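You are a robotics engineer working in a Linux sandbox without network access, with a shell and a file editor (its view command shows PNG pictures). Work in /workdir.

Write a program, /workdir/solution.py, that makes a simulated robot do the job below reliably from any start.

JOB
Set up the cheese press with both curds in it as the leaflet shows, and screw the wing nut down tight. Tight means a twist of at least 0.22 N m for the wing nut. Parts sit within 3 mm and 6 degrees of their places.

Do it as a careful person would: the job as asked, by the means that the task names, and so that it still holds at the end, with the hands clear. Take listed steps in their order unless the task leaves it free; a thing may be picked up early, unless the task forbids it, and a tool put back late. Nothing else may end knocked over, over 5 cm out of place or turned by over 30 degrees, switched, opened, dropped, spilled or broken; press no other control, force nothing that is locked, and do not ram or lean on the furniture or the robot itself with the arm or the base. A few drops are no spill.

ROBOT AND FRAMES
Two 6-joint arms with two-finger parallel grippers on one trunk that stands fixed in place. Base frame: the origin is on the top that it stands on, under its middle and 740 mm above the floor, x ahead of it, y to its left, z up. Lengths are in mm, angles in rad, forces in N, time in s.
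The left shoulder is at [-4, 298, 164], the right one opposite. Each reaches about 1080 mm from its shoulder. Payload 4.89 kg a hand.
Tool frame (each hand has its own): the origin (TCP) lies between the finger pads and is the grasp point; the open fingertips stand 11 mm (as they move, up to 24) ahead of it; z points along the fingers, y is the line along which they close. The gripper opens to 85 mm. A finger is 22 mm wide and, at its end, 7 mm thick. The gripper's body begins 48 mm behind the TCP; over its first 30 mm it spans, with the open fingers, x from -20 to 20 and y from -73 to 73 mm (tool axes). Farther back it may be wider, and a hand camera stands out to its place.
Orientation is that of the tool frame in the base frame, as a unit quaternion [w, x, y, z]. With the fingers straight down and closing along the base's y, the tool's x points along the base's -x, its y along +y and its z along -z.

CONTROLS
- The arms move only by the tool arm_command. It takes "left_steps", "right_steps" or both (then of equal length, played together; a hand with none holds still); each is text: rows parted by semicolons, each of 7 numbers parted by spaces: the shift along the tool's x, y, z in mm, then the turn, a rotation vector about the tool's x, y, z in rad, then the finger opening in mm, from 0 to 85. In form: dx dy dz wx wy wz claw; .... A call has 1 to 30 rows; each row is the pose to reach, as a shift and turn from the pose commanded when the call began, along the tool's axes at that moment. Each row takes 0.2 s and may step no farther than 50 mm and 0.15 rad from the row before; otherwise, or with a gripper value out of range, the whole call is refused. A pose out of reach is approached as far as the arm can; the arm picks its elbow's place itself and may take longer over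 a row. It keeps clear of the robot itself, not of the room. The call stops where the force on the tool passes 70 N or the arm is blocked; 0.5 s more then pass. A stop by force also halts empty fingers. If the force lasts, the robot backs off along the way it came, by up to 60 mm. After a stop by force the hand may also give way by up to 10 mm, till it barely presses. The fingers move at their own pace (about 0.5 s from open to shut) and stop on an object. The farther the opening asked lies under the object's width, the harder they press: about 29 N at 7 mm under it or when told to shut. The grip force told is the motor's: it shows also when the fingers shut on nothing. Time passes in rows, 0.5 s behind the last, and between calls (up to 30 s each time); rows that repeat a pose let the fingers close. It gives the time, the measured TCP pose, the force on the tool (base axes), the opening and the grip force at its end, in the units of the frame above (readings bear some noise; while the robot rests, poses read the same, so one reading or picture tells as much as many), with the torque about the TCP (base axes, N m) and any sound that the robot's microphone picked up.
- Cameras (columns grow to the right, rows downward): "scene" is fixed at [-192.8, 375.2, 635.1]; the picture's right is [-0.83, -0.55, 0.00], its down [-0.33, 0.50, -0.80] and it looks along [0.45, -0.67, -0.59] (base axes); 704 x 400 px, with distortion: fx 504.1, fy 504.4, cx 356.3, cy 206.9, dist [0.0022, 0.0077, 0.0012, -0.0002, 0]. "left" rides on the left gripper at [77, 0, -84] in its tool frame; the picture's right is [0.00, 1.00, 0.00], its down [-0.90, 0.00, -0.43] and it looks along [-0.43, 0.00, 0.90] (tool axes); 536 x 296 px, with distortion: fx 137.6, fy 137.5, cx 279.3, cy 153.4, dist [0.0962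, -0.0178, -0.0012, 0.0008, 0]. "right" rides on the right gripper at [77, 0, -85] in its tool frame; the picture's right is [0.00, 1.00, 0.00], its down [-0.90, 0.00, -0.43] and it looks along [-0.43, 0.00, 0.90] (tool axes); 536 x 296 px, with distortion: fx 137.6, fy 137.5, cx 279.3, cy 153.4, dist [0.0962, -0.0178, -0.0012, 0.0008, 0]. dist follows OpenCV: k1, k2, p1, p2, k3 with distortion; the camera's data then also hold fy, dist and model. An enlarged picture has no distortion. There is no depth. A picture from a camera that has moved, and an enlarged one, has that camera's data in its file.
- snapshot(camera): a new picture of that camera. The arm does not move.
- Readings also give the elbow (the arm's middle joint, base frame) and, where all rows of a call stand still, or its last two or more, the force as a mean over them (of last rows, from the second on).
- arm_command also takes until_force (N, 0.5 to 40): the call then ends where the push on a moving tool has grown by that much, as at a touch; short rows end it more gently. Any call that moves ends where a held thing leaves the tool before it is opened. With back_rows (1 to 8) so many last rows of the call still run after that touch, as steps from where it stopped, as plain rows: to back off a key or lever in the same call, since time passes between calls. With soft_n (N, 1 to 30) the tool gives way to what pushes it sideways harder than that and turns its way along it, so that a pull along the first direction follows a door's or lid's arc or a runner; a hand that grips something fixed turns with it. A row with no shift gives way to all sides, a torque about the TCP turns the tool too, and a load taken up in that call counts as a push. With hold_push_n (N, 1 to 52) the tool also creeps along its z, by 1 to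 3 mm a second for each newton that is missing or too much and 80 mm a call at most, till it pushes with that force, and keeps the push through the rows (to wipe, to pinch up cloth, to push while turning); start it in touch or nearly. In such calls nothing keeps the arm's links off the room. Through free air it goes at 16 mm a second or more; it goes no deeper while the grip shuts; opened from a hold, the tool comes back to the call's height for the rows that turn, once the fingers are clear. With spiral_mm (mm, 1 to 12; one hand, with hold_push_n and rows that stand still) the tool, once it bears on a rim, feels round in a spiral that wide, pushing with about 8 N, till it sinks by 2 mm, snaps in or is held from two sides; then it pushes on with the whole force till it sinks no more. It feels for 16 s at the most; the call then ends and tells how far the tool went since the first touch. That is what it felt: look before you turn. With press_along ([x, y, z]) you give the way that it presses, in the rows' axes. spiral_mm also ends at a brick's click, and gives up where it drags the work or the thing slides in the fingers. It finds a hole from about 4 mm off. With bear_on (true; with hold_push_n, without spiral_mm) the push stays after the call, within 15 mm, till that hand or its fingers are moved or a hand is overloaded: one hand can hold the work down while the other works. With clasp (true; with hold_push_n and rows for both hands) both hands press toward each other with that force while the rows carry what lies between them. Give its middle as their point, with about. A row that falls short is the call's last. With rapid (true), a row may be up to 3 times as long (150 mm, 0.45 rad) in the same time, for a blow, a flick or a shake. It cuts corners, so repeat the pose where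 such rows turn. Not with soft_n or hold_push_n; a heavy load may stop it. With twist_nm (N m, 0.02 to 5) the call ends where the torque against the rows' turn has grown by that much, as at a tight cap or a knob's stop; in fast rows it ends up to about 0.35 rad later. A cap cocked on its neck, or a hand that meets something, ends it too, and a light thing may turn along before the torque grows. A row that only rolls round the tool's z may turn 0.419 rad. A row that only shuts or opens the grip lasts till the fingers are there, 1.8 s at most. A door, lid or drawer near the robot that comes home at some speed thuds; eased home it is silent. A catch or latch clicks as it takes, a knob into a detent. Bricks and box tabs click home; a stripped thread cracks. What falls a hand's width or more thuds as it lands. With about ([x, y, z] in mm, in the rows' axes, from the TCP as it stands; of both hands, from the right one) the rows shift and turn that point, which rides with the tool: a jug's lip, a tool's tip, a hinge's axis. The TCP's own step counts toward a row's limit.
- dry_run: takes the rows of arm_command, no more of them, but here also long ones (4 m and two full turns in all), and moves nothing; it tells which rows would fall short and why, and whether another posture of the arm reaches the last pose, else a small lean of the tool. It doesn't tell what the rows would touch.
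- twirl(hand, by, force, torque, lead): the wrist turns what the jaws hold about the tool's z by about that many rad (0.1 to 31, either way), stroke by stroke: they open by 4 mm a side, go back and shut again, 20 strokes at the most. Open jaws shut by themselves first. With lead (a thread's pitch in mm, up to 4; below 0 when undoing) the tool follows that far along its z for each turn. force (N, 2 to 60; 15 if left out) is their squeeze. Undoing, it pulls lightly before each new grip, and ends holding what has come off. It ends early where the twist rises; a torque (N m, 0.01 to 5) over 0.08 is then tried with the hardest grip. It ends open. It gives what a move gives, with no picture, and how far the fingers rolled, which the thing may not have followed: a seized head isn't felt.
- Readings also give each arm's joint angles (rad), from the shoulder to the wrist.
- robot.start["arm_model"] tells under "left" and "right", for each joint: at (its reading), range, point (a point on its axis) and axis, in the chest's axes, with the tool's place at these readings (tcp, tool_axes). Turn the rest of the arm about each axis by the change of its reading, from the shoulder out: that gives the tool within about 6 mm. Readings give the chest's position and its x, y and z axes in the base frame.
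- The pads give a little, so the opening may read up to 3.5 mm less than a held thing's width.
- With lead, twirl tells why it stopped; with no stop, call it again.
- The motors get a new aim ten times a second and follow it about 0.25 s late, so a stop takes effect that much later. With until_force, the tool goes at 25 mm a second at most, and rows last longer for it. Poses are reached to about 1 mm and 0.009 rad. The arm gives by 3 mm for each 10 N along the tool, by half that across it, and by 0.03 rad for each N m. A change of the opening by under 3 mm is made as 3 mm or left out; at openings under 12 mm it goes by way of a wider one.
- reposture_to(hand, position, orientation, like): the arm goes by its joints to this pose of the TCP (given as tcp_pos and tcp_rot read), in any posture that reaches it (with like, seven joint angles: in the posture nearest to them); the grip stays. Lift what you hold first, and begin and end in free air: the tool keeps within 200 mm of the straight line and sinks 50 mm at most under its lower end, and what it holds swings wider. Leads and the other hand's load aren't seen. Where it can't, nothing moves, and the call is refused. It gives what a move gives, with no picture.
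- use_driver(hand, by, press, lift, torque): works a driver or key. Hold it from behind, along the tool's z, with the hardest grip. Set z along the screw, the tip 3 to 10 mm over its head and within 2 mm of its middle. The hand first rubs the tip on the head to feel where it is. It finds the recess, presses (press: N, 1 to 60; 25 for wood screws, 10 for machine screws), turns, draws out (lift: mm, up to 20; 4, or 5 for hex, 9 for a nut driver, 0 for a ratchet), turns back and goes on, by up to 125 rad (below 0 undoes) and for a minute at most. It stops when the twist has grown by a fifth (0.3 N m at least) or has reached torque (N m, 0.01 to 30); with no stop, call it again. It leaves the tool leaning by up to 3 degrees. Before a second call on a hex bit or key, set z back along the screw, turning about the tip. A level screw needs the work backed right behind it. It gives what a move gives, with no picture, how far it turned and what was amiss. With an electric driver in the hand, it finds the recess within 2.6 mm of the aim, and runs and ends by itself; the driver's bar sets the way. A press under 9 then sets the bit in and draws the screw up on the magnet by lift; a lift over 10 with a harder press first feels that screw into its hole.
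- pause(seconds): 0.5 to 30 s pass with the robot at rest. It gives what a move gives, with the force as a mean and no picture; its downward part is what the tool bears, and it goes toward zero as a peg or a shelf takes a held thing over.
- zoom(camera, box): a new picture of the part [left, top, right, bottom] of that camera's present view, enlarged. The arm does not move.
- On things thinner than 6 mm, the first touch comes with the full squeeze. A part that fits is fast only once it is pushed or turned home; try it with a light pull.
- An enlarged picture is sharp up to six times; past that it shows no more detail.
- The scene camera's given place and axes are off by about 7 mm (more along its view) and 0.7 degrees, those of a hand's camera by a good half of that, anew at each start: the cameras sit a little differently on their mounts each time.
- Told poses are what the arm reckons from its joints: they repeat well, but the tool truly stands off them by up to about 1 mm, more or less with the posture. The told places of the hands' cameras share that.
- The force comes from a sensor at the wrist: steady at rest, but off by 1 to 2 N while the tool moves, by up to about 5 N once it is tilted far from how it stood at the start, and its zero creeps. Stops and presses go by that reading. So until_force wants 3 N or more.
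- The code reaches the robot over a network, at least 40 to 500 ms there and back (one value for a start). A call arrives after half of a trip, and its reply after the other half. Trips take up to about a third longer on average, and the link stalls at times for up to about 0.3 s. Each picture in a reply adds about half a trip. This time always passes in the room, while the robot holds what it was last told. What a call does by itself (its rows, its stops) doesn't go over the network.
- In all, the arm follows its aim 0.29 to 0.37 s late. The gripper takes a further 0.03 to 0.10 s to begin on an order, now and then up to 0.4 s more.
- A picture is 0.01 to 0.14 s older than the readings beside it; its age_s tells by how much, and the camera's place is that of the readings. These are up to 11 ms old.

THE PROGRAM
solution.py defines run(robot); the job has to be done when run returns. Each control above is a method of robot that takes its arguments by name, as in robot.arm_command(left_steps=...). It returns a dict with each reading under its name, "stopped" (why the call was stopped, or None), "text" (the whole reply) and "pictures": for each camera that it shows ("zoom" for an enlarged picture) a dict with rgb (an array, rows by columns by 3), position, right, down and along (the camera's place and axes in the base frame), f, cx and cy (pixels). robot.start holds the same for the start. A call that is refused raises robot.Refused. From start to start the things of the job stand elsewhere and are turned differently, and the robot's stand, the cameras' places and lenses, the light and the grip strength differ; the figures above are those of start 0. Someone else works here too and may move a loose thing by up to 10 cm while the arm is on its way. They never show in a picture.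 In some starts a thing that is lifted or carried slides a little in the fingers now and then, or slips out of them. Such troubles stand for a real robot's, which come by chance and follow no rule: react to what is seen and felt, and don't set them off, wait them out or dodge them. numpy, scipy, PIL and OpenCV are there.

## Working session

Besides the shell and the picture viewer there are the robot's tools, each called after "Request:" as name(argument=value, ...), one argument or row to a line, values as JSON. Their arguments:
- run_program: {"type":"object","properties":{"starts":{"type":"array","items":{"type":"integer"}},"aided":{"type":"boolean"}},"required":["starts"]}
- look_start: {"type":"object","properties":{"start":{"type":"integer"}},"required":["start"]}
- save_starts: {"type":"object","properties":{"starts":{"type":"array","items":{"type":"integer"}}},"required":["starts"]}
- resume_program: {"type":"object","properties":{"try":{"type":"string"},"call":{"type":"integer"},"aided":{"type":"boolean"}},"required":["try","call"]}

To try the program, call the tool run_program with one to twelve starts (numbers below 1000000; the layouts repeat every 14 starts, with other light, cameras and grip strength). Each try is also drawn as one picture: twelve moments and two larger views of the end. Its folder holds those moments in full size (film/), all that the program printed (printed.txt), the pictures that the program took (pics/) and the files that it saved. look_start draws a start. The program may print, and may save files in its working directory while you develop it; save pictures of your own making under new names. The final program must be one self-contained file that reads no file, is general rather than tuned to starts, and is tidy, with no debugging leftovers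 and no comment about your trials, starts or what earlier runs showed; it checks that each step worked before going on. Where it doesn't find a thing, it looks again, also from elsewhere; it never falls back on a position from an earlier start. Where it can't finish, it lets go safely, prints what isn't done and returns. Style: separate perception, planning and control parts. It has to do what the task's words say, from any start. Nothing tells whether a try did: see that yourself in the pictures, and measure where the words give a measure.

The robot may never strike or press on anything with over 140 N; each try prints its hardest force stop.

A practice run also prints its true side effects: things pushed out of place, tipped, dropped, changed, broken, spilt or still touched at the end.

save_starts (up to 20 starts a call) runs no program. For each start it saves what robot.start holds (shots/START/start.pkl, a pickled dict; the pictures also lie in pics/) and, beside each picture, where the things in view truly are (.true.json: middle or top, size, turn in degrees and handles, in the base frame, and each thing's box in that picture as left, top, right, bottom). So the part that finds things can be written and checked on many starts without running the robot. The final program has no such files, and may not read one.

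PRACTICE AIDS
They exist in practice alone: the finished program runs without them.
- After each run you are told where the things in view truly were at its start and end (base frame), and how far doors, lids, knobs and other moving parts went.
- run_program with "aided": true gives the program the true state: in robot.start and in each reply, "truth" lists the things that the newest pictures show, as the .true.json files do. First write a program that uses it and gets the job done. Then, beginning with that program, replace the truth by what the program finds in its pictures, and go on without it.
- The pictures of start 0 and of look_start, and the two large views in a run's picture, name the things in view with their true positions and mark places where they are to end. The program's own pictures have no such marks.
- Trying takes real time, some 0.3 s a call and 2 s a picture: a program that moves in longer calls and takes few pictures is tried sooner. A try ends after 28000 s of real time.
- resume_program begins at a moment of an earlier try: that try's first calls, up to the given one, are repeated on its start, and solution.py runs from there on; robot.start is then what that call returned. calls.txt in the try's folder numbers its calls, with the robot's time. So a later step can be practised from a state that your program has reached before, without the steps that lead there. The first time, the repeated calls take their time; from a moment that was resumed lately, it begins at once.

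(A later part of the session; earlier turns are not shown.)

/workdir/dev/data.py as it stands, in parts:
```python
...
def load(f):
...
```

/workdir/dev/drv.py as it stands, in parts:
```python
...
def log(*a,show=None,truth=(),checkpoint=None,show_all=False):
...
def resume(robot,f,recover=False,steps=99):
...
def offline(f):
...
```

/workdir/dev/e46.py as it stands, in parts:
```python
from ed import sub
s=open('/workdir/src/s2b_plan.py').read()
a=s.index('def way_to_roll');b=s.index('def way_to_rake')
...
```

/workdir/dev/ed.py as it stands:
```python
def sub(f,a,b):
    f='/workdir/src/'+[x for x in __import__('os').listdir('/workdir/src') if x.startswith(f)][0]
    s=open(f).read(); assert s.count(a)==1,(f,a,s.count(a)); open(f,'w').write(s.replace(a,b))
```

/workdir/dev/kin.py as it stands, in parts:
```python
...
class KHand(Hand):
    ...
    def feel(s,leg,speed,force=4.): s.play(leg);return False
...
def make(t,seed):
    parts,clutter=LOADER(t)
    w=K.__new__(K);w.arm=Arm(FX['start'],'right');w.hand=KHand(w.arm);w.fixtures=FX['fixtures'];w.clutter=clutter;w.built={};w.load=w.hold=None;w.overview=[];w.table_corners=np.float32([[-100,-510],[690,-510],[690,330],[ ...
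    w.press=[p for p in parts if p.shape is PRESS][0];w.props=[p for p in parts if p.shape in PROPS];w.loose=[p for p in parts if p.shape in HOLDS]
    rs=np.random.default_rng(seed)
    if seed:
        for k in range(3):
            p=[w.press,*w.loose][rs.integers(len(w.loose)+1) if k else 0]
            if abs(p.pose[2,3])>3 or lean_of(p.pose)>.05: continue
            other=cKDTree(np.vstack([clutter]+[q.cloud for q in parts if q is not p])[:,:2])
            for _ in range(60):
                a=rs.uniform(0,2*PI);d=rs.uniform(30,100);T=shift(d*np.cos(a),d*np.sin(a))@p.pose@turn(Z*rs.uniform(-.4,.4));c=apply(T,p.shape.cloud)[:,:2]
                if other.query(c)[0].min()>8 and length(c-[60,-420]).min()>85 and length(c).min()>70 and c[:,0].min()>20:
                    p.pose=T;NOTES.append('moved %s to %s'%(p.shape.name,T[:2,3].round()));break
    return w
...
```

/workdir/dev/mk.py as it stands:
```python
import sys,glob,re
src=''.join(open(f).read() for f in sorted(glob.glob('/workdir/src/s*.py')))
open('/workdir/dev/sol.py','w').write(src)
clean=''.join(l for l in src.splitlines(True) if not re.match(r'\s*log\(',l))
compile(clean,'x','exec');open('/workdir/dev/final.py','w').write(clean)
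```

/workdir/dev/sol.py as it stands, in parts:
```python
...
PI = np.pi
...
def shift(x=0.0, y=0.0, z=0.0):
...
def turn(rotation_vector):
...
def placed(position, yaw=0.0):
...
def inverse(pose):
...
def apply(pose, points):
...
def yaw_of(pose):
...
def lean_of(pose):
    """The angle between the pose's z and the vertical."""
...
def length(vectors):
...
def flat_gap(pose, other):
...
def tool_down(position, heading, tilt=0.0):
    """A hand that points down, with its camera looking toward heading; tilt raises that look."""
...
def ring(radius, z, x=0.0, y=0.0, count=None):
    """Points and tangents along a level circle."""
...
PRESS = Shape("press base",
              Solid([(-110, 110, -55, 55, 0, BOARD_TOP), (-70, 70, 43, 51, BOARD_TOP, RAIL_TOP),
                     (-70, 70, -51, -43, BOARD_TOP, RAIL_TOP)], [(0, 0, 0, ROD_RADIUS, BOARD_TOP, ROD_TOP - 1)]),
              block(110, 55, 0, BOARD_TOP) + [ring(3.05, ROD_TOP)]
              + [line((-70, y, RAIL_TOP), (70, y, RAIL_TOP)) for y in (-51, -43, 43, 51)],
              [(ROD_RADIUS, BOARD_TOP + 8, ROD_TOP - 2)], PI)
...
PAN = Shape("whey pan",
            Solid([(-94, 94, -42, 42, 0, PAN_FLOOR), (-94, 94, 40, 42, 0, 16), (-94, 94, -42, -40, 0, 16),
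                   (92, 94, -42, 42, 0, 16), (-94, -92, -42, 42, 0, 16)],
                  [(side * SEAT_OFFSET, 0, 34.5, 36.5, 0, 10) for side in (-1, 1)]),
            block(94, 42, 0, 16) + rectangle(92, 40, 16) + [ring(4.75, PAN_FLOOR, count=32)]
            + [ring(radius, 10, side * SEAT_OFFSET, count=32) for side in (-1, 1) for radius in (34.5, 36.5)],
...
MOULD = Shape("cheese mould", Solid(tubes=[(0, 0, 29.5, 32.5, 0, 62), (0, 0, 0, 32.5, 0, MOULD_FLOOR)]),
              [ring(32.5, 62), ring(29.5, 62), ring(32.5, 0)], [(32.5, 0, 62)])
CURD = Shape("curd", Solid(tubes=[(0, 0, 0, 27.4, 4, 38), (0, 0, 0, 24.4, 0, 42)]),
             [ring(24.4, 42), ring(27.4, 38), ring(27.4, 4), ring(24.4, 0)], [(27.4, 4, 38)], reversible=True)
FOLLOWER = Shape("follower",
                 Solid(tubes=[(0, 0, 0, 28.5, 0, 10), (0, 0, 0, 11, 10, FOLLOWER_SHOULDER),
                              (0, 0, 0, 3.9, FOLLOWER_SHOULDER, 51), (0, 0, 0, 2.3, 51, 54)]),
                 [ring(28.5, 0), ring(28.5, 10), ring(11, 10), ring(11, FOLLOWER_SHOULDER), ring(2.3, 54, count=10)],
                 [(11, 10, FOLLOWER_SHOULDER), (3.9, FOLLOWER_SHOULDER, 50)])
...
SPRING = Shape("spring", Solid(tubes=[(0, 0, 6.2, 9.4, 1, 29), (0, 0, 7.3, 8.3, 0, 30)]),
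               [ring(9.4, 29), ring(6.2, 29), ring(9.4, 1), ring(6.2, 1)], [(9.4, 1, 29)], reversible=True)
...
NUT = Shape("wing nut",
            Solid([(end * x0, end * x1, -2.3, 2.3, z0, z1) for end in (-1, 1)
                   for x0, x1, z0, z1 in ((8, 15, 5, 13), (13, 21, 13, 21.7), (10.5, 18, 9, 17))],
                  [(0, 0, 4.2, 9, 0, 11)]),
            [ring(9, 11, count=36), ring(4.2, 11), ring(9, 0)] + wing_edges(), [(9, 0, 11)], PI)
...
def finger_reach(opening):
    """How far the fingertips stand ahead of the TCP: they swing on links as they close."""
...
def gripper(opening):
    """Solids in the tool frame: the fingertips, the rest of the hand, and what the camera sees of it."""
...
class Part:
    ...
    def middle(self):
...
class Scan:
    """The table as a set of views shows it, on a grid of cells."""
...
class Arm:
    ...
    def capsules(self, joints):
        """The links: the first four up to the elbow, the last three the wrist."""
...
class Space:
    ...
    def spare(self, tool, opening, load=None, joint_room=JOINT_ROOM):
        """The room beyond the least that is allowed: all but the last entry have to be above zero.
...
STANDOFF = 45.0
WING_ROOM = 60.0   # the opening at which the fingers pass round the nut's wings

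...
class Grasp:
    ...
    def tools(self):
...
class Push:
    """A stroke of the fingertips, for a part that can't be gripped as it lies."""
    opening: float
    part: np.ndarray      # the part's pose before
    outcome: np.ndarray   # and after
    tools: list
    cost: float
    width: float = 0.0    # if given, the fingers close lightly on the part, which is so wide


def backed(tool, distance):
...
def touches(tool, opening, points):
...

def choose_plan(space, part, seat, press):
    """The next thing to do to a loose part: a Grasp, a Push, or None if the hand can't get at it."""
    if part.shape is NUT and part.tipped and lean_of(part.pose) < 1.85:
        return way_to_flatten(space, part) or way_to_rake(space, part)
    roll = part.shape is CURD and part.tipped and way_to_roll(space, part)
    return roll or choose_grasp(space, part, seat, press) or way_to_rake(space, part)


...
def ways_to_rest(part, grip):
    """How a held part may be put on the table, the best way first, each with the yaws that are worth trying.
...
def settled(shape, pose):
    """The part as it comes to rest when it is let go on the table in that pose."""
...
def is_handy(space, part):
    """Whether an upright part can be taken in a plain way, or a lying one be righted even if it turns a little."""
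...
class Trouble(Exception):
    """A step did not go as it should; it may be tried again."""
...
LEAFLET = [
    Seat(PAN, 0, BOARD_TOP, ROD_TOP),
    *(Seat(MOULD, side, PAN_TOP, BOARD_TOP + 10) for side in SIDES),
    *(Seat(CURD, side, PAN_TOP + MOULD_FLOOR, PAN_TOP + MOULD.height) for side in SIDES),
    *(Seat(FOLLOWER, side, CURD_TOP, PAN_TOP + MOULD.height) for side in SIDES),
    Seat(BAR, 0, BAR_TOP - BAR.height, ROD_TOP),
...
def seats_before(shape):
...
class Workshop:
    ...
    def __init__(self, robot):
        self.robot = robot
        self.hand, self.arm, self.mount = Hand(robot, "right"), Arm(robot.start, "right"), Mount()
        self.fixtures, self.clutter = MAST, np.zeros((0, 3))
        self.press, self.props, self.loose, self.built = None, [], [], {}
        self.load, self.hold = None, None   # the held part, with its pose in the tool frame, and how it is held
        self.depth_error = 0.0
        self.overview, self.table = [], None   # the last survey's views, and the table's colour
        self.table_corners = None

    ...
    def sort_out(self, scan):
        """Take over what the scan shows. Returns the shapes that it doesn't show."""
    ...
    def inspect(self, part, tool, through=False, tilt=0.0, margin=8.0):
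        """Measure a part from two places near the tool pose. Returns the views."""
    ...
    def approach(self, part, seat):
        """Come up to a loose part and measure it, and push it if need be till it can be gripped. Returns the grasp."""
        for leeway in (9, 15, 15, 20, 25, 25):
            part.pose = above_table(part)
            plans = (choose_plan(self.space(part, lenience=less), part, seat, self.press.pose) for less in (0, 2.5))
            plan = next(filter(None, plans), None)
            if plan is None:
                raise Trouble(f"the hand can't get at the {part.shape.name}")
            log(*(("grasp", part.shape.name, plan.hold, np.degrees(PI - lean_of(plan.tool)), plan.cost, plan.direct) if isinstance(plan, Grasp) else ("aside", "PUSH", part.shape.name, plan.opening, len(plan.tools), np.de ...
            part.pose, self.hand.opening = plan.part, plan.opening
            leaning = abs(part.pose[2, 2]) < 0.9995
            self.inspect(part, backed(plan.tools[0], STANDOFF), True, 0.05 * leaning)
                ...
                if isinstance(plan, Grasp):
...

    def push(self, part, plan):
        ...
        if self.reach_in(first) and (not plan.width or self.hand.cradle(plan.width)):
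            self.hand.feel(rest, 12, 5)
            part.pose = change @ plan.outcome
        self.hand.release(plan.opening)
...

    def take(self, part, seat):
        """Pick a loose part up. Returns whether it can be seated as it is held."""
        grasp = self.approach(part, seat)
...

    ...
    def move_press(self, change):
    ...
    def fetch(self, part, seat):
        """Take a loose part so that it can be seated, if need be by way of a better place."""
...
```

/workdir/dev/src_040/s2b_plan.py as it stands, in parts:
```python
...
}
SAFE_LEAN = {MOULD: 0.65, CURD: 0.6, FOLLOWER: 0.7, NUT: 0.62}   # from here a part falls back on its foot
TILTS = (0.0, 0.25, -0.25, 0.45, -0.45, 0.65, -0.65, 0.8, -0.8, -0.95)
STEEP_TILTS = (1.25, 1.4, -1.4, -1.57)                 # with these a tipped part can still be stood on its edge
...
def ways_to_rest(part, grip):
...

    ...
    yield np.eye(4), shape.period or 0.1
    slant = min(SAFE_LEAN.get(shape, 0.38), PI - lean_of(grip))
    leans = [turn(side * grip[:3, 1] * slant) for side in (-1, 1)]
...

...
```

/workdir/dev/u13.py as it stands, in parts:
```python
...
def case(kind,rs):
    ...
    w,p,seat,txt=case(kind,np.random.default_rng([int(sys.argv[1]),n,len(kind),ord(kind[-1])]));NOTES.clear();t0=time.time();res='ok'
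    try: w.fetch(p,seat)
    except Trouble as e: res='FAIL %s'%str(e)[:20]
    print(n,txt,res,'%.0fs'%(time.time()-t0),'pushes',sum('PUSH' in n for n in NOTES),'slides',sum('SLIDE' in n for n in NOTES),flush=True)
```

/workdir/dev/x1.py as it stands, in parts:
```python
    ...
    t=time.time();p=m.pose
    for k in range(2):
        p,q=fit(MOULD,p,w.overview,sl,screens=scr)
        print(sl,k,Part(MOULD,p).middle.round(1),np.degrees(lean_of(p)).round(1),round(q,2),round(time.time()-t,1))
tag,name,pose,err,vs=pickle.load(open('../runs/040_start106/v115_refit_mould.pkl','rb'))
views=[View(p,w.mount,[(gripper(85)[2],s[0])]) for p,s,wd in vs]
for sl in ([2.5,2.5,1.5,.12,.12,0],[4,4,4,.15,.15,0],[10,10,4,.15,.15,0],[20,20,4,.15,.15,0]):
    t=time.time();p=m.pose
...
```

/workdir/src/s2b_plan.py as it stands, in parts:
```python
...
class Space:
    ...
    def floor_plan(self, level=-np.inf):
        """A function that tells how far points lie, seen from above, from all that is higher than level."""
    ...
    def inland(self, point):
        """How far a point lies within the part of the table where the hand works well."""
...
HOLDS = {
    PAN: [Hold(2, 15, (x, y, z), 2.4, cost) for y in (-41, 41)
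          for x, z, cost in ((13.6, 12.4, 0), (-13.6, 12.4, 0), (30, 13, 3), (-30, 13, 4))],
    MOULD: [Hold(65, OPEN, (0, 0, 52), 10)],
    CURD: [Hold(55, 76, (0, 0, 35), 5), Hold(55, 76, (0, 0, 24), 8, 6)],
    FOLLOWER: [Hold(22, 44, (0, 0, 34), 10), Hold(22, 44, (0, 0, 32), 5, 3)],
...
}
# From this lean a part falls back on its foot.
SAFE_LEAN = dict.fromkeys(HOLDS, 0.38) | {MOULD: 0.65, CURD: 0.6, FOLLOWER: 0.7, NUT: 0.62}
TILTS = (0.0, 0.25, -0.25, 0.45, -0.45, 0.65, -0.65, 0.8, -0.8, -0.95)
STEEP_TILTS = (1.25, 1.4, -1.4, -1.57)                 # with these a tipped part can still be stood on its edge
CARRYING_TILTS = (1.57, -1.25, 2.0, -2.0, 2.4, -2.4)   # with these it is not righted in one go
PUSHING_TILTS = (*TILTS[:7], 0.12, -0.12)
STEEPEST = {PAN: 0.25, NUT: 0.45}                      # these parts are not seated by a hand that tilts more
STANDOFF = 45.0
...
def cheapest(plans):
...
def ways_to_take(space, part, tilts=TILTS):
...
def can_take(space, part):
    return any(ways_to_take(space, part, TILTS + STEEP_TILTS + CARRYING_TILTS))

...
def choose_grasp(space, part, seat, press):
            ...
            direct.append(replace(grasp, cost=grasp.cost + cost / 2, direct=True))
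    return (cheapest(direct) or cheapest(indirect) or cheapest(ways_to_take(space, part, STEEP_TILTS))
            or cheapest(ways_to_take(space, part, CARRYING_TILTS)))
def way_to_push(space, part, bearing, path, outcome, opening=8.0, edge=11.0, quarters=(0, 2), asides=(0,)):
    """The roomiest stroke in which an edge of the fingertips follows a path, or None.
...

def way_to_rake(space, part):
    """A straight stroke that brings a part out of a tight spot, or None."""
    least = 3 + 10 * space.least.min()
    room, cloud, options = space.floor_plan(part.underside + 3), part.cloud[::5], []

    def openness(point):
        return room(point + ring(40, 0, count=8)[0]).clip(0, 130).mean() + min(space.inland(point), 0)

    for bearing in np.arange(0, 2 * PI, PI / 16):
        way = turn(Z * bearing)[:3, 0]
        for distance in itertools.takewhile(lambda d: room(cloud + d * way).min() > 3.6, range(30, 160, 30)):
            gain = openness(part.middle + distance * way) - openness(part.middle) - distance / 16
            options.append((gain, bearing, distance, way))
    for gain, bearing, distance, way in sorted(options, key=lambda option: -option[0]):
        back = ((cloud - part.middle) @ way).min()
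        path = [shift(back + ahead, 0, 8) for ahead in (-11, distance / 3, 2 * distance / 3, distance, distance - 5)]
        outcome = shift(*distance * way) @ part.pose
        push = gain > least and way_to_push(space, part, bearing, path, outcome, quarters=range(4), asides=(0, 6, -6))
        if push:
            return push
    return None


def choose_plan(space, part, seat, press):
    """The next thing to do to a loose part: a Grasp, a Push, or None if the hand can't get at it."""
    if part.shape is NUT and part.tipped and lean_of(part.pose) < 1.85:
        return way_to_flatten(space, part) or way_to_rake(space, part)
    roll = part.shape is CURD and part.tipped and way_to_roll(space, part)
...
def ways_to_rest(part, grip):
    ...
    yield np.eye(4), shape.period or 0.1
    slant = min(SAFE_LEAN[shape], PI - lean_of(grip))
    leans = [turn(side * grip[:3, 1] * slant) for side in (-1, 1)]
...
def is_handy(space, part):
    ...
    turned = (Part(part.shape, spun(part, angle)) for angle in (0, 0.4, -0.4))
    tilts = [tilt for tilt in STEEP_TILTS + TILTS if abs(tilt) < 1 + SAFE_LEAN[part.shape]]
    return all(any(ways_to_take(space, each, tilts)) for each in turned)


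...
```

```bash
cd /workdir/dev; cat > x11.py <<'EOF'
from u13 import *
w,p,seat,txt=case('spring',np.random.default_rng([1,0,6,ord('g')]));print(txt,p.middle)
sol.log=lambda *a,**k: print(*map(fmt,a),flush=True)
w.take(p,seat)
space=w.space(ahead=seats_before(SPRING));grip=inverse(w.load.pose);held=Part(SPRING,w.hand.pose@w.load.pose);hold=w.hold
print(grip)
for stance,period in ways_to_rest(held,grip):
    tool=stance@grip
    drop = max(-apply(stance @ grip, gripper(round(hold.width))[0].corners)[:, 2].min() - 1, 0)
    print('lean',np.degrees(lean_of(stance)),'tool z',tool[:3,2],'cam side',tool[:3,0],drop)
    for spot in ([250,-100,2.5],[200,-200,2.5],[300,50,2.5]):
        r=[]
        for yaw in np.arange(0,2*PI,PI/2):
            pose=placed(np.array(spot)+drop*Z,yaw)@stance;r.append(space.spare(pose@grip,31).round().tolist())
        print('  ',spot,r[:4])
        if lean_of(stance)>1: print('   handy',[is_handy(space,settled(SPRING,placed(np.array(spot),yaw)@stance)) for yaw in np.arange(0,PI,PI/4)])
EOF
time python3 x11.py 2>&1 | cut -c1-260
```

```text
spring 34 along -97 far -80 [ 307.88 -286.11    9.4 ]
grasp spring Hold(width=19, opening=40, point=(0, 0, 18), bite=8, cost=0.0, aside=0.0, heading=0.0, roll=0.006) 89.95 5.02 False
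[[-0.   -0.   -1.   16.66]
 [ 0.    1.    0.    0.  ]
 [ 1.   -0.   -0.   18.01]
 [ 0.    0.    0.    1.  ]]
lean 0.0 tool z [-1.  0. -0.] cam side [-0.  0.  1.] 0
   [250, -100, 2.5] [[29.0, -35.0, -46.0, -86.0, 202.0, 178.0, 30.0, 30.0], [29.0, -8.0, -46.0, -86.0, 226.0, 33.0, 30.0, 30.0], [-100.0, -100.0, -100.0, -100.0, -100.0, -100.0, -100.0, -100.0], [29.0, 8.0, -46.0, -86.0, 13.0, 157.0, 30.0, 30.0]]
   [200, -200, 2.5] [[29.0, -35.0, -46.0, -86.0, 145.0, 173.0, 30.0, 30.0], [29.0, 26.0, -46.0, -86.0, 181.0, 49.0, 30.0, 30.0], [-100.0, -100.0, -100.0, -100.0, -100.0, -100.0, -100.0, -100.0], [-100.0, -100.0, -100.0, -100.0, -100.0, -100.0, -100.0, -100.0]]
   [300, 50, 2.5] [[1.0, -19.0, -46.0, -86.0, 217.0, 160.0, 30.0, 30.0], [14.0, -12.0, -46.0, -86.0, 189.0, -35.0, 30.0, -29.0], [-100.0, -100.0, -100.0, -100.0, -100.0, -100.0, -100.0, -100.0], [-100.0, -100.0, -100.0, -100.0, -100.0, -100.0, -100.0, -100.0]]
lean 21.772396214971284 tool z [-0.93 -0.   -0.37] cam side [-0.37  0.    0.93] 0
   [250, -100, 2.5] [[29.0, -35.0, -4.0, -43.0, 208.0, 178.0, 30.0, 30.0], [29.0, 15.0, -4.0, -7.0, 252.0, 35.0, 30.0, 30.0], [29.0, 26.0, -4.0, -40.0, 77.0, -9.0, 30.0, 30.0], [-100.0, -100.0, -100.0, -100.0, -100.0, -100.0, -100.0, -100.0]]
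   [200, -200, 2.5] [[29.0, -14.0, -4.0, -47.0, 131.0, 173.0, 30.0, 30.0], [29.0, 26.0, -4.0, -7.0, 172.0, 36.0, 30.0, 30.0], [-100.0, -100.0, -100.0, -100.0, -100.0, -100.0, -100.0, -100.0], [-100.0, -100.0, -100.0, -100.0, -100.0, -100.0, -100.0, -100.0]]
   [300, 50, 2.5] [[9.0, -3.0, -4.0, -7.0, 260.0, 164.0, 30.0, 30.0], [16.0, -33.0, -4.0, -46.0, 251.0, -34.0, 30.0, -9.0], [14.0, 26.0, -4.0, -43.0, 200.0, -74.0, 30.0, 30.0], [10.0, 7.0, -4.0, -50.0, 94.0, 123.0, 30.0, 30.0]]
lean 90.0 tool z [ 0. -0. -1.] cam side [-0.99  0.1  -0.  ] 0
   [250, -100, 2.5] [[29.0, 26.0, 4.0, 87.0, 108.0, 64.0, 30.0, 30.0], [29.0, 26.0, 4.0, 84.0, 107.0, 93.0, 30.0, 30.0], [29.0, 8.0, 4.0, 81.0, 111.0, 107.0, 30.0, 30.0], [29.0, 26.0, 4.0, 84.0, 112.0, 90.0, 30.0, 30.0]]
   handy [True, True, True, True]
   [200, -200, 2.5] [[29.0, 26.0, 4.0, 87.0, 15.0, 129.0, 30.0, 30.0], [29.0, 26.0, 4.0, 87.0, 14.0, 143.0, 30.0, 30.0], [29.0, 26.0, 4.0, 87.0, 18.0, 134.0, 30.0, 30.0], [29.0, 26.0, 4.0, 87.0, 19.0, 113.0, 30.0, 30.0]]
   handy [True, True, True, True]
   [300, 50, 2.5] [[12.0, 26.0, 4.0, 71.0, 214.0, 91.0, 30.0, 30.0], [5.0, 26.0, 4.0, 68.0, 213.0, 120.0, 30.0, 30.0], [6.0, 26.0, 4.0, 69.0, 216.0, 135.0, 30.0, 30.0], [11.0, 26.0, 4.0, 72.0, 217.0, 104.0, 30.0, 30.0]]
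   handy [True, True, True, True]
real	0m2.687s
user	0m2.779s
sys	0m0.088s
```

```bash
cd /workdir/dev; cat > e55.py <<'EOF'
from ed import sub
sub('s2b','''STEEP_TILTS = (1.25, 1.4, -1.4, -1.57)                 # with these a tipped part can still be stood on its edge
CARRYING_TILTS = (1.57, -1.25, 2.0, -2.0, 2.4, -2.4)   # with these it is not righted in one go
''','''# With the steep tilts a tipped part can still be stood on its edge; with the carrying ones it is only moved.
STEEP_TILTS = dict.fromkeys(HOLDS, (1.25, 1.4, -1.4, -1.57)) | {SPRING: (1.25, -1.4)}
CARRYING_TILTS = (1.57, -1.57, -1.25, 2.0, -2.0, 2.4, -2.4)
''')
sub('s2b','''# With the steep tilts''','''# With the steep tilts''')
sub('s2b','''STEEPEST = {PAN: 0.25, NUT: 0.45}                      #''','''STEEPEST = {PAN: 0.25, NUT: 0.45}   #''')
sub('s2b','''# From this lean a part falls back on its foot.
SAFE_LEAN = dict.fromkeys(HOLDS, 0.38) | {MOULD: 0.65, CURD: 0.6, FOLLOWER: 0.7, NUT: 0.62}
''','''SAFE_LEAN = {MOULD: 0.65, CURD: 0.6, FOLLOWER: 0.7, NUT: 0.62}   # from here a part falls back on its foot
''')
sub('s2b','''min(SAFE_LEAN[shape], ''','''min(SAFE_LEAN.get(shape, 0.38), ''')
sub('s2b','''    tilts = [tilt for tilt in STEEP_TILTS + TILTS if abs(tilt) < 1 + SAFE_LEAN[part.shape]]
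    return all(any(ways_to_take(space, each, tilts)) for each in turned)
''','''    return all(any(ways_to_take(space, each, STEEP_TILTS[part.shape] + TILTS)) for each in turned)
''')
sub('s2b','''TILTS + STEEP_TILTS + CARRYING_TILTS''','''TILTS + STEEP_TILTS[part.shape] + CARRYING_TILTS''')
sub('s2b','''cheapest(ways_to_take(space, part, STEEP_TILTS))''','''cheapest(ways_to_take(space, part, STEEP_TILTS[shape]))''')
s=open('/workdir/src/s2b_plan.py').read()
a=s.index('def way_to_rake');b=s.index('def choose_plan')
new='''def way_to_rake(space, part):
    """A straight stroke that brings a part out of a tight spot, if possible to where it is handy; or None."""
    room, cloud = space.floor_plan(part.underside + 3), part.cloud[::5]

    def openness(point):
        return room(point + ring(40, 0, count=8)[0]).clip(0, 130).mean() + min(space.inland(point), 0)

    def stroke(bearing, distance, outcome):
        back = ((cloud - part.middle) @ turn(Z * bearing)[:3, 0]).min()
        path = [shift(back + ahead, 0, 8) for ahead in (-9, distance / 3, 2 * distance / 3, distance, distance - 5)]
        return way_to_push(space, part, bearing, path, outcome, quarters=range(4), asides=(0, 6, -6))

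    options = []
    for bearing in np.arange(0, 2 * PI, PI / 16):
        way = turn(Z * bearing)[:3, 0]
        for distance in itertools.takewhile(lambda d: room(cloud + d * way).min() > 3.6, range(30, 160, 30)):
            gain = openness(part.middle + distance * way) - openness(part.middle) - distance / 16
            options.append((gain, bearing, distance, Part(part.shape, shift(*distance * way) @ part.pose)))
    options.sort(key=lambda option: -option[0])
    for picky, (gain, bearing, distance, moved) in itertools.product((True, False), options):
        push = (is_handy(space, moved) if picky else gain > 3) and stroke(bearing, distance, moved.pose)
        if push:
            return push
    return None


'''
open('/workdir/src/s2b_plan.py','w').write(s[:a]+new+s[b:])
EOF
python3 e55.py; python3 mk.py; cat > x12.py <<'EOF'
from u13 import *
import cProfile,pstats
w,p,seat,txt=case('nutA',np.random.default_rng([1,3,4,ord('A')]));print(txt,p.middle)
sp=w.space(p);T=tool_down(p.middle+[0,0,25],1.4,0)
pr=cProfile.Profile();pr.enable()
for k in range(500): sp.spare(T,8)
pr.disable();pstats.Stats(pr).sort_stats('tottime').print_stats(8);print(len(sp.solid),len(sp.low),len(sp.tall))
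EOF
OMP_NUM_THREADS=1 python3 x12.py | cut -c1-150
```

```text
nutA 31 along -64 far -78 [ 256.03 -251.29    7.63]
         507086 function calls (507078 primitive calls) in 4.926 seconds

   Ordered by: internal time
   List reduced from 92 to 8 due to restriction <8>

   ncalls  tottime  percall  cumtime  percall filename:lineno(function)
    40006    2.380    0.000    2.380    0.000 {method 'reduce' of 'numpy.ufunc' objects}
     2000    0.927    0.000    2.726    0.001 /workdir/dev/sol.py:117(distance)
     2000    0.383    0.000    3.681    0.002 /workdir/dev/sol.py:998(gap)
     2500    0.342    0.000    0.789    0.000 /workdir/dev/sol.py:862(capsule_distance)
    11000    0.245    0.000    0.247    0.000 /workdir/dev/sol.py:56(apply)
      500    0.049    0.000    0.128    0.000 /workdir/dev/sol.py:906(solve)


25162 2171 4025
```

```bash
cd /workdir/dev; cat > e56.py <<'EOF'
from ed import sub
sub('s0','''        points = points[:, None]
        over = np.maximum(self.low - points, points - self.high)
        x, y, bore, radius, z0, z1 = self.tubes.T
        radial = np.hypot(points[..., 0] - x, points[..., 1] - y)
        ring = np.stack([np.maximum(radial - radius, np.where(bore > 0, bore - radial, -radius)),
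                         np.maximum(z0 - points[..., 2], points[..., 2] - z1)], axis=-1)
        gaps = [length(np.maximum(d, 0)) + np.minimum(d.max(axis=-1), 0) for d in (over, ring)]
        return np.hstack(gaps).min(axis=1)
''','''        points = points.T.copy()
        boxes = np.maximum(self.low[..., None] - points, points - self.high[..., None])
        x, y, bore, radius, z0, z1 = self.tubes.T[..., None]
        radial = np.hypot(points[0] - x, points[1] - y)
        tubes = np.stack([np.maximum(radial - radius, np.where(bore > 0, bore - radial, -radius)),
                          np.maximum(z0 - points[2], points[2] - z1)], axis=1)
        return np.vstack([np.linalg.norm(np.maximum(beyond, 0), axis=1) + np.minimum(beyond.max(axis=1), 0)
                          for beyond in (boxes, tubes)]).min(axis=0)
''')
sub('s2a','''    start, axis = capsules[:, :3], capsules[:, 3:6] - capsules[:, :3]
    offset = points[:, None] - start
    share = np.clip((offset * axis).sum(axis=-1) / (axis * axis).sum(axis=-1), 0, 1)
    return (length(offset - share[..., None] * axis) - capsules[:, 6]).min(axis=1)
''','''    start, end, radius = np.split(capsules[..., None], [3, 6], axis=1)
    axis, offset = end - start, points.T.copy() - start
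    share = np.clip((offset * axis).sum(axis=1, keepdims=True) / (axis * axis).sum(axis=1, keepdims=True), 0, 1)
    return (np.linalg.norm(offset - share * axis, axis=1) - radius[:, 0]).min(axis=0)
''')
sub('s2b','''            local = apply(frame, points)
            low, high = solid.bounds
            local = local[((local > low - 30) & (local < high + 30)).all(axis=1)]
            return min(solid.distance(local).min(initial=30), 30)
''','''            local = frame[:3, :3] @ points.T + frame[:3, 3:]
            low, high = np.array(solid.bounds)[..., None]
            near = ((local > low - 30) & (local < high + 30)).all(axis=0)
            return solid.distance(local.T[near]).min(initial=30)
''')
EOF
python3 e56.py; python3 mk.py; OMP_NUM_THREADS=1 python3 x12.py | cut -c1-150 | head -12
export OMP_NUM_THREADS=1; (timeout 200 python3 u13.py 1 1,3,13 nutA;timeout 150 python3 u13.py 1 4,5 washer;timeout 150 python3 u13.py 1 0,3,10 nutB) > o1.txt 2>&1 & timeout 500 python3 u13.py 1 0,1,2,3,4,6,7 spring > o2.txt 2>&1; wait; cat o1.txt o2.txt | cut -c1-120
```

```text
nutA 31 along -64 far -78 [ 256.03 -251.29    7.63]
         573586 function calls (573578 primitive calls) in 1.409 seconds

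   Ordered by: internal time
   List reduced from 96 to 8 due to restriction <8>

   ncalls  tottime  percall  cumtime  percall filename:lineno(function)
     2000    0.481    0.000    0.664    0.000 /workdir/dev/sol.py:117(distance)
     2000    0.206    0.000    0.884    0.000 /workdir/dev/sol.py:998(gap)
    40006    0.111    0.000    0.111    0.000 {method 'reduce' of 'numpy.ufunc' objects}
     2500    0.081    0.000    0.188    0.000 /workdir/dev/sol.py:862(capsule_distance)
1 nutA 32 along -123 far -60 ok 9s pushes 1 slides 0
3 nutA 31 along -64 far -78 FAIL the hand can't get a 24s pushes 0 slides 0
13 nutA 38 along 140 far -6 ok 4s pushes 1 slides 0
4 washer 32 along -104 far -113 ok 4s pushes 1 slides 0
5 washer 36 along -32 far 84 FAIL the hand can't get a 16s pushes 0 slides 0
0 nutB 32 along -37 far 89 FAIL the hand can't get a 6s pushes 0 slides 0
3 nutB 41 along 91 far -87 ok 39s pushes 3 slides 0
10 nutB 34 along -49 far 86 FAIL the hand can't get a 12s pushes 0 slides 0
0 spring 34 along -97 far -80 ok 15s pushes 0 slides 0
1 spring 33 along -18 far 76 FAIL the hand can't get a 18s pushes 0 slides 0
2 spring 41 along -43 far -78 ok 13s pushes 1 slides 0
3 spring 38 along -59 far 87 FAIL the hand can't get a 13s pushes 0 slides 0
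4 spring 30 along -57 far -92 ok 1s pushes 0 slides 0
6 spring 40 along 54 far 85 ok 12s pushes 1 slides 0
7 spring 35 along -11 far -71 ok 40s pushes 1 slides 0
```

```bash
cd /workdir/dev; cat > e57.py <<'EOF'
from ed import sub
sub('s2b','''def choose_plan(''','''def way_to_shove(space, around, pan, part):
    """A stroke inside the pan's long wall that draws the whole press away from a part, or None.

    around is the room among all things but the press.
    """
    bearing = yaw_of(pan.pose) - np.sign(apply(inverse(pan.pose), part.middle)[1]) * PI / 2
    room, way = around.floor_plan(), turn(Z * bearing)[:3, 0]
    board = apply(pan.pose, PRESS.cloud)
    free = list(itertools.takewhile(lambda d: room(board + d * way).min() > 4, range(15, SHOVE + 1, 5)))
    if not free:
        return None
    path = [shift(ahead, 0, 8) for ahead in (31, 36 + free[-1] / 2, 36 + free[-1], 30 + free[-1])]
    push = way_to_push(space, pan, bearing, path, shift(*free[-1] * way) @ pan.pose)
    return push and replace(push, force=20.0)


def choose_plan(''')
sub('s2b','''    width: float = 0.0    # if given, the fingers close lightly on the part, which is so wide
''','''    width: float = 0.0    # if given, the fingers close lightly on the part, which is so wide
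    force: float = 5.0    # N: a greater one means that something is in the way
''')
sub('s2b','''WING_ROOM = 60.0''','''SHOVE = 35         # how far the press may be drawn from its place
WING_ROOM = 60.0''')
sub('s4','''            self.hand.feel(rest, 12, 5)
''','''            self.hand.feel(rest, 12, plan.force)
''')
sub('s4','''            if plan is None:
                raise Trouble(f"the hand can't get at the {part.shape.name}")
''','''            if plan is None:
                self.shove_press(part)
                raise Trouble(f"the hand can't get at the {part.shape.name}")
''')
sub('s4','''    def take(self, part, seat):
''','''    def shove_press(self, part):
        """Draw the press away from a part that lies close beside it; only once, so that it stays near its place."""
        if self.shoved or not self.built or flat_gap(part.pose, self.press.pose) > 170:
            return
        pan, around = self.built[LEAFLET[0]], self.space(self.press, *self.built.values())
        plan = way_to_shove(self.space(pan), around, pan, part)
        if plan:
            log("aside", "SLIDE", np.degrees(PI - lean_of(plan.tools[0])), (plan.outcome - plan.part)[:3, 3])
            self.hand.opening = plan.opening
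            self.inspect(pan, backed(plan.tools[0], STANDOFF), True)
            shoved, self.shoved = replace(pan), True
            self.push(shoved, plan)
            self.move_press(shoved.pose @ inverse(pan.pose))

    def take(self, part, seat):
''')
sub('s4','''        self.depth_error = 0.0
''','''        self.depth_error, self.shoved = 0.0, False
''')
EOF
python3 e57.py; python3 mk.py; sed -i 's/w.load=w.hold=None;/w.load=w.hold=None;w.shoved=False;/' kin.py
python3 - <<'EOF'
s=open('/workdir/dev/u13.py').read()
s=s.replace("""    try: w.fetch(p,seat)
    except Trouble as e: res='FAIL %s'%str(e)[:20]
""","""    for k in range(2):
        try: w.fetch(p,seat);res='ok';break
        except Trouble as e:
            res='FAIL %s'%str(e)[:20]
            if not w.shoved: break
""")
open('/workdir/dev/u13.py','w').write(s)
EOF
export OMP_NUM_THREADS=1; (timeout 200 python3 u13.py 1 3, nutA;timeout 150 python3 u13.py 1 5, washer;timeout 150 python3 u13.py 1 0,10 nutB) > o1.txt 2>&1 & timeout 500 python3 u13.py 1 1,3 spring > o2.txt 2>&1; wait; cat o1.txt o2.txt | cut -c1-120
```

```text
3 nutA 31 along -64 far -78 ok 32s pushes 1 slides 1
5 washer 36 along -32 far 84 FAIL the hand can't get a 17s pushes 0 slides 0
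0 nutB 32 along -37 far 89 FAIL the hand can't get a 6s pushes 0 slides 0
10 nutB 34 along -49 far 86 FAIL the hand can't get a 11s pushes 0 slides 0
1 spring 33 along -18 far 76 ok 26s pushes 0 slides 1
3 spring 38 along -59 far 87 FAIL the hand can't get a 14s pushes 0 slides 0
```

```bash
cd /workdir/dev; cat > x13.py <<'EOF'
from u13 import *
for kind,n in [('washer',5),('nutB',0),('nutB',10),('spring',3)]:
    w,p,seat,txt=case(kind,np.random.default_rng([1,n,len(kind),ord(kind[-1])]));print(txt,w.press.pose[:3,3])
    pan=w.built[LEAFLET[0]];space=w.space(pan);around=w.space(w.press,*w.built.values())
    bearing = yaw_of(pan.pose) - np.sign(apply(inverse(pan.pose), p.middle)[1]) * PI / 2
    room, way = around.floor_plan(), turn(Z * bearing)[:3, 0];board = apply(pan.pose, PRESS.cloud)
    print([room(board+d*way).min().round() for d in range(15,40,5)])
    frame=placed([*pan.middle[:2],pan.underside],bearing)
    for q in (0,2):
      for tilt in TILTS:
        heading=q*PI/2;hand=tool_down([0,0,0],heading,tilt)@shift(11*np.cos(heading),0,-finger_reach(8))
        tool=frame@shift(31,0,8)@hand
        s=space.spare(tool,8)
        if s[:-1].min()>-12: print(q,tilt,touches(tool,8,pan.cloud),s.round(0),space.spare(backed(shift(*40*way)@tool,45),8).round(0))
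EOF
python3 x13.py
```

```text
washer 36 along -32 far 84 [ 401.71 -207.08    0.11]
[np.float64(16.0), np.float64(16.0), np.float64(16.0), np.float64(16.0), np.float64(16.0)]
2 0.45 False [  6.  -4.  32.  53.  30. 174.  30.  30.] [ 29.  26.  73.  87.   7. 176.  30.  30.]
nutB 32 along -37 far 89 [ 398.1  -382.02    0.  ]
[np.float64(26.0), np.float64(26.0), np.float64(27.0), np.float64(27.0), np.float64(28.0)]
0 -0.25 False [  5. -11.  32.  23.  12. 136.  30.  30.] [29. 21. 75. 39.  9. 26. 30. 30.]
nutB 34 along -49 far 86 [ 391.04 -192.09    0.08]
[np.float64(24.0), np.float64(29.0), np.float64(34.0), np.float64(36.0), np.float64(36.0)]
0 -0.25 False [  5. -11.  32.  23.  83. 176.  30.  30.] [ 29.  21.  75.  87.  77. 180.  30.  30.]
0 -0.65 False [  7.   2.  32.  74.  19. 154.  30.  30.] [ 29.  26.  68.  87.  -0. 150.  30.  30.]
0 -0.8 False [  7.  10.  32.  58.   8. 138.  30.  30.] [-100. -100. -100. -100. -100. -100. -100. -100.]
0 -0.95 True [  7.  17.  33.  18.   6. 120.  30.  30.] [-100. -100. -100. -100. -100. -100. -100. -100.]
2 0.45 False [  6.  -4.  32.  47.  46. 180.  30.  30.] [ 29.  26.  73.  87.  36. 153.  30.  30.]
2 0.65 False [  7.   3.  32.  74.  19. 154.  30.  30.] [ 29.  26.  68.  87.  -0. 135.  30.  30.]
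2 0.8 False [  7.  10.  32.  58.   8. 138.  30.  30.] [-100. -100. -100. -100. -100. -100. -100. -100.]
spring 38 along -59 far 87 [ 412.27 -252.06    0.  ]
[np.float64(30.0), np.float64(35.0), np.float64(35.0), np.float64(34.0), np.float64(34.0)]
0 -0.25 False [  5. -11.  32.  24.  74. 173.  30.  30.] [ 29.  21.  75.  87.  70. 174.  30.  30.]
0 -0.65 False [  7.   2.  32.  82.   9. 174.  30.  30.] [-100. -100. -100. -100. -100. -100. -100. -100.]
0 -0.95 True [  7.  17.  33.  19.  -2. 141.  30.  30.] [-100. -100. -100. -100. -100. -100. -100. -100.]
2 0.45 False [  6.  -4.  32.  53.  37. 174.  30.  30.] [ 29.  26.  72.  87.  29. 178.  30.  30.]
2 0.65 False [  7.   3.  32.  82.   9. 174.  30.  30.] [-100. -100. -100. -100. -100. -100. -100. -100.]
```

```bash
cd /workdir/dev; cat > e58.py <<'EOF'
from ed import sub
sub('s2b','''    path = [shift(ahead, 0, 8) for ahead in (31, 36 + free[-1] / 2, 36 + free[-1], 30 + free[-1])]
''','''    path = [shift(ahead, 0, 10) for ahead in (34.5, 37 + free[-1] / 2, 37 + free[-1], 34 + free[-1])]
''')
sub('s4','''way_to_shove(self.space(pan), around''','''way_to_shove(self.space(pan, lenience=2.5), around''')
EOF
python3 e58.py; python3 mk.py; sed -i 's/shift(31,0,8)/shift(34.5,0,10)/; s/for tilt in TILTS:/for tilt in (.35,-.35,.45,-.45,.55,-.55,.65,-.65):/' x13.py; python3 x13.py
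```

```text
washer 36 along -32 far 84 [ 401.71 -207.08    0.11]
[np.float64(16.0), np.float64(16.0), np.float64(16.0), np.float64(16.0), np.float64(16.0)]
0 -0.55 False [  8.  -5.  34.  70.   7. 175.  30.  30.] [-100. -100. -100. -100. -100. -100. -100. -100.]
2 0.35 False [  7.  -7.  34.  42.  50. 174.  30.  30.] [ 29.  26.  76.  87.  35. 175.  30.  30.]
2 0.45 False [  7.  -3.  34.  57.  28. 174.  30.  30.] [ 29.  26.  75.  87.   6. 176.  30.  30.]
2 0.55 False [  8.   1.  34.  70.   7. 175.  30.  30.] [-100. -100. -100. -100. -100. -100. -100. -100.]
nutB 32 along -37 far 89 [ 398.1  -382.02    0.  ]
[np.float64(26.0), np.float64(26.0), np.float64(27.0), np.float64(27.0), np.float64(28.0)]
nutB 34 along -49 far 86 [ 391.04 -192.09    0.08]
[np.float64(24.0), np.float64(29.0), np.float64(34.0), np.float64(36.0), np.float64(36.0)]
0 -0.55 False [  8.  -5.  34.  64.  29. 166.  30.  30.] [ 29.  26.  73.  87.  16. 161.  30.  30.]
0 -0.65 False [  8.   5.  34.  78.  17. 155.  30.  30.] [ 29.  26.  70.  87.  -1. 148.  30.  30.]
2 0.35 False [  7. -11.  34.  39.  63. 178.  30.  30.] [ 29.  26.  76.  87.  56. 161.  30.  30.]
2 0.45 False [  7.  -3.  34.  51.  45. 179.  30.  30.] [ 29.  26.  75.  87.  36. 152.  30.  30.]
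2 0.55 False [  8.   1.  34.  64.  29. 166.  30.  30.] [ 29.  26.  73.  87.  16. 142.  30.  30.]
2 0.65 False [  8.   6.  34.  78.  17. 155.  30.  30.] [ 29.  26.  70.  87.  -1. 134.  30.  30.]
spring 38 along -59 far 87 [ 412.27 -252.06    0.  ]
[np.float64(30.0), np.float64(35.0), np.float64(35.0), np.float64(34.0), np.float64(34.0)]
0 -0.55 False [  8.  -5.  34.  71.  20. 175.  30.  30.] [ 29.  26.  72.  87.   9. 182.  30.  30.]
0 -0.65 False [  8.   5.  34.  86.   7. 174.  30.  30.] [-100. -100. -100. -100. -100. -100. -100. -100.]
2 0.35 False [  7.  -6.  34.  42.  54. 173.  30.  30.] [ 29.  26.  76.  87.  49. 175.  30.  30.]
2 0.45 False [  7.  -3.  34.  57.  36. 174.  30.  30.] [ 29.  26.  74.  87.  28. 178.  30.  30.]
2 0.55 False [  8.   1.  34.  71.  20. 175.  30.  30.] [ 29.  26.  72.  87.   9. 170.  30.  30.]
2 0.65 False [  8.   6.  34.  86.   7. 174.  30.  30.] [-100. -100. -100. -100. -100. -100. -100. -100.]
```

```bash
cd /workdir/dev; cat > e59.py <<'EOF'
from ed import sub
sub('s2b','''shift(*free[-1] * way) @ pan.pose)
''','''shift(*free[-1] * way) @ pan.pose, opening=0.0)
''')
EOF
python3 e59.py; python3 mk.py; export OMP_NUM_THREADS=1; (timeout 150 python3 u13.py 1 5, washer;timeout 150 python3 u13.py 1 0,10 nutB) > o1.txt 2>&1 & timeout 500 python3 u13.py 1 1,3 spring > o2.txt 2>&1; wait; cat o1.txt o2.txt | cut -c1-120
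cat > x14.py <<'EOF'
from kin import *
import drv
w0=offline('../runs/040_start99/state_363_stock.pkl');sol.log=lambda *a,**k:None
w0.hand.joints=np.zeros(6)+.5;w0.sort_out(Scan(w0.overview,w0.table))
w=make('29',0)
for k in 'press built loose props clutter table_corners'.split(): setattr(w,k,getattr(w0,k))
sol.log=lambda *a,**k: print(*map(fmt,a),flush=True)
for k in range(2):
    try: w.fetch(w.loose[0],LEAFLET[-1]);break
    except Trouble as e: print(e)
EOF
python3 x14.py | cut -c1-200
```

```text
5 washer 36 along -32 far 84 ok 23s pushes 1 slides 1
0 nutB 32 along -37 far 89 FAIL the hand can't get a 6s pushes 0 slides 0
10 nutB 34 along -49 far 86 ok 15s pushes 1 slides 1
1 spring 33 along -18 far 76 ok 24s pushes 0 slides 1
3 spring 38 along -59 far 87 ok 17s pushes 0 slides 1
aside SLIDE 37.24 [-31.64  14.96   0.  ]
pushed [0. 0. 0.] [0. 0. 0.]
the hand can't get at the wing nut
aside PUSH wing nut 8.00 5 14.32 [ 497.57 -170.88    7.79] [ 480.01 -259.15    7.79]
pushed [0. 0. 0.] [0. 0. 0.]
grasp wing nut Hold(width=43, opening=58, point=(0, 0, 14.5), bite=4, cost=0, aside=0, heading=np.float64(-1.5891418706434015), roll=0.006) 114.59 6.21 False
aside [ 246.14 -147.26   15.52] 118.82
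grasp wing nut Hold(width=43, opening=58, point=(0, 0, 14.5), bite=3.5, cost=1, aside=7.5, heading=np.float64(-1.5891418706434015), roll=0.006) 80.21 5.31 False
aside [ 240.12 -133.7     7.62] 35.52
grasp wing nut Hold(width=18, opening=36, point=(0, 0, 6), bite=3.3, cost=0.0, aside=0.0, heading=0.0, roll=0.15) 0.00 1.24 True
```

```bash
cd /workdir; cat dev/whole.py; cat > solution.py <<'EOF'
import sys; sys.path.insert(0,'/workdir/dev')
import drv
def run(robot): drv.resume(robot,'/workdir/runs/040_start99/state_334_trouble.pkl',recover=True)
EOF
sed -n 333,337p runs/040_start99/calls.txt | cut -c1-120
```

```text
import sys; sys.path.insert(0,'/workdir/dev')
from drv import whole
def run(robot): whole(robot)
333 655.3 s zoom
334 657.1 s arm_command
335 659.2 s arm_command
336 664.6 s arm_command
337 664.8 s zoom
```

Request:
resume_program(
  try="040_start99",
  call=334,
  aided=true,
)

```text
start 99: the program crashed; ended at 1642 s after 402 calls; force stops 0; side effects: none; picture: runs/041_start99/film.png
truly, at the start (base frame, mm): press base middle [392.0, -194.0, 90.0], turned 65.0 degrees; whey pan middle [236.0, -195.0, 8.0], turned -91.0 degrees; cheese mould middle [79.0, -113.0, 31.0], turned -143.0 degrees; curd middle [196.0, 92.0, 21.0], turned 166.0 degrees; follower middle [121.0, -269.0, 27.0], turned 126.0 degrees; cheese mould middle [335.0, 123.0, 31.0], turned 151.0 degrees; curd middle [454.0, 77.0, 25.0], turned 157.0 degrees; follower middle [226.0, -449.0, 27.0], turned 84.0 degrees; crossbar middle [375.0, -444.0, 8.0], turned 164.0 degrees; spring middle [240.0, -329.0, 15.0], turned -162.0 degrees; washer middle [455.0, -365.0, 22.0], turned -89.0 degrees; wing nut middle [239.0, -375.0, 11.0], turned -7.0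 degrees; cheese pressing frame leaflet middle [612.0, -225.0, 133.0], turned -89.0 degrees; curd slate middle [407.0, 3.0, 4.0], turned -77.0 degrees; airlock middle [423.0, 215.0, 43.0], turned -90.0 degrees; airlock middle [368.0, 215.0, 43.0], turned -90.0 degrees
truly, at the end (base frame, mm): press base middle [392.0, -194.0, 90.0], turned 65.0 degrees; whey pan middle [392.0, -194.0, 32.0], turned -115.0 degrees; cheese mould middle [370.0, -241.0, 59.0], turned 43.0 degrees; follower middle [414.0, -146.0, 100.0], turned 87.0 degrees; cheese mould middle [414.0, -146.0, 59.0], turned 126.0 degrees; curd middle [415.0, -146.0, 52.0], turned 86.0 degrees; follower middle [370.0, -241.0, 100.0], turned -63.0 degrees; crossbar middle [392.0, -194.0, 125.0], turned -115.0 degrees; spring middle [392.0, -194.0, 148.0], turned 174.0 degrees; washer middle [392.0, -194.0, 165.0], turned -38.0 degrees; wing nut middle [494.0, -205.0, 8.0], turned -108.0 degrees; cheese pressing frame leaflet middle [612.0, -225.0, 133.0], turned -89.0 degrees; peg block middle [429.0, -366.0, 13.0], turned 1.0 degrees
[#363] aside SLIDE 37.24 [-31.63  14.98   0.  ]
Trouble: the hand can't get at the wing nut.
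[#371] trouble
Trouble: the hand can't get at the wing nut.
[#400] trouble
Trouble: the hand can't get at the wing nut.
[#428] trouble
Trouble: the hand can't get at the wing nut.
[#456] trouble
Trouble: the hand can't get at the wing nut.
[#484] trouble
Trouble: the hand can't get at the wing nut.
[#512] trouble
Trouble: the hand can't get at the wing nut.
[#540] trouble
Trouble: the hand can't get at the wing nut.
[#568] trouble
Trouble: the hand can't get at the wing nut.
[#596] trouble
Trouble: the hand can't get at the wing nut.
[#624] trouble
Trouble: the hand can't get at the wing nut.
[#652] trouble
Trouble: the hand can't get at the wing nut.
[#680] trouble
Trouble: the hand can't get at the wing nut.
[#708] trouble
Trouble: the hand can't get at the wing nut.
[#736] trouble
Traceback (most recent call last):
  File "solution.py", line 3, in run
    def run(robot): drv.resume(robot,'/workdir/runs/040_start99/state_334_trouble.pkl',recover=True)
                    ~~~~~~~~~~^^^^^^^^^^^^^^^^^^^^^^^^^^^^^^^^^^^^^^^^^^^^^^^^^^^^^^^^^^^^^^^^^^^^^^
  File "/workdir/dev/drv.py", line 50, in resume
    w.persist(w.fit_part,seat)
    ~~~~~~~~~^^^^^^^^^^^^^^^^^
  File "/workdir/dev/sol.py", line 2293, in persist
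    raise Trouble("too many attempts went wrong")
sol.Trouble: too many attempts went wrong
```

```bash
cd /workdir/dev; grep -v "^   t=" ../runs/041_start99/log.txt | head -16 | cut -c1-240; python3 calls.py ../runs/041_start99 29 38 | cut -c1-330; ls ../runs/041_start99 | grep -v state
```

```text
[#363] find press 0.61@[392, -195, 90] 0.61@[393, -195, 90] 0.19@[407, -165, 90] 0.19@[381, -219, 90]
[#363] find leaflet 0.81@[594, -227, 133] 0.49@[592, -116, 132] 0.42@[593, -169, 132] 0.24@[648, 16, 132]
[#363] find slate 0.64@[407, 2, 4]
[#363] find peg block 0.44@[429, -367, 5]
[#363] find wing nut 0.52@[494, -207, 8] 0.51@[494, -206, 8] 0.04@[397, -194, 184]
[#363] stock [('press base', [392.0, -195.0, 90.0], 0), ('whey pan', [392.0, -194.0, 31.0], 0), ('cheese mould', [414.0, -147.0, 58.0], 0), ('cheese mould', [370.0, -242.0, 58.0], 0), ('curd', [414.0, -147.0, 52.0], 0), ('curd', [370.0, -24
[#363] aside SLIDE 37.24 [-31.63  14.98   0.  ]
[#367] refit whey pan 2 [ 0.57  0.58 -0.6 ] 0.19 0.00 0.65
[#370] pushed [ 27.09 -13.27   6.29] [-0.7  0.4  0.5]
[#371] trouble
[#400] find press 0.61@[393, -195, 90] 0.61@[393, -195, 90] 0.20@[407, -164, 90] 0.18@[380, -222, 90]
[#400] find leaflet 0.81@[594, -227, 133] 0.80@[594, -227, 133] 0.48@[592, -116, 132] 0.26@[648, 23, 132]
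[#400] find slate 0.65@[407, 2, 4]
[#400] find peg block 0.43@[429, -367, 5]
[#400] find wing nut 0.53@[494, -206, 8] 0.52@[494, -206, 8] 0.04@[387, -193, 187]
[#400] stock [('press base', [393.0, -195.0, 90.0], 0), ('whey pan', [393.0, -194.0, 30.0], 0), ('cheese mould', [414.0, -147.0, 58.0], 0), ('cheese mould', [370.0, -242.0, 58.0], 0), ('curd', [415.0, -147.0, 52.0], 0), ('curd', [370.0, -24
30 arm_c t734.4 12 last 156 -52.7 215 -0.0267 -0.65 -0.0784 0  [361.8, -263.0, 165.1] F [-1.3, 1.0, 0.9] T [-0.11, -0.07, -0.07] w 0.0 32.2 
32 arm_c t737.7 12 last 98.1 75 13.4 -4e-05 -0.00024 4e-05 0  [331.1, -165.2, 95.0] F [-1.3, 0.8, 1.2] T [-0.07, -0.04, -0.06] w 0.0 31.8 
34 arm_c t739.6 4 last -0.149 0.699 10.1 -4e-05 2e-05 -0.00015 0  [337.1, -167.1, 87.6] F [-1.4, 0.8, 1.0] T [-0.08, -0.06, -0.05] w 0.0 32.4 
35 arm_c t742.1 10 last 0.104 -0.0908 35.1 5e-05 -0.00021 -0.00014 0 {'until_force': 4.0} [351.9, -174.8, 65.5] F [-0.5, 0.5, 0.6] T [-0.09, -0.09, -0.07] w 0.0 33.0 stopped in row 9 (
36 arm_c t743.2 2 last 0 0 0 0 0 0 0  [351.8, -174.8, 65.6] F [-0.7, 0.4, 0.5] T [-0.09, -0.07, -0.07] w 0.0 33.0 
37 arm_c t745.5 8 last -0 0 -45 0 0 0 0  [327.1, -162.5, 100.9] F [-0.8, 0.9, 0.6] T [-0.1, -0.03, -0.1] w 0.0 32.7 
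38 arm_c t747.6 7 last -15.1 -6e-05 -19.9 0 0 0 0  [327.0, -162.8, 126.3] F [-1.2, 0.9, 0.1] T [-0.12, -0.12, -0.09] w 0.0 31.7 
calls.pkl
calls.txt
film
film.png
log.txt
pics
printed.txt
solution.py
v367_refit_pan.jpg
v367_refit_pan.pkl
```

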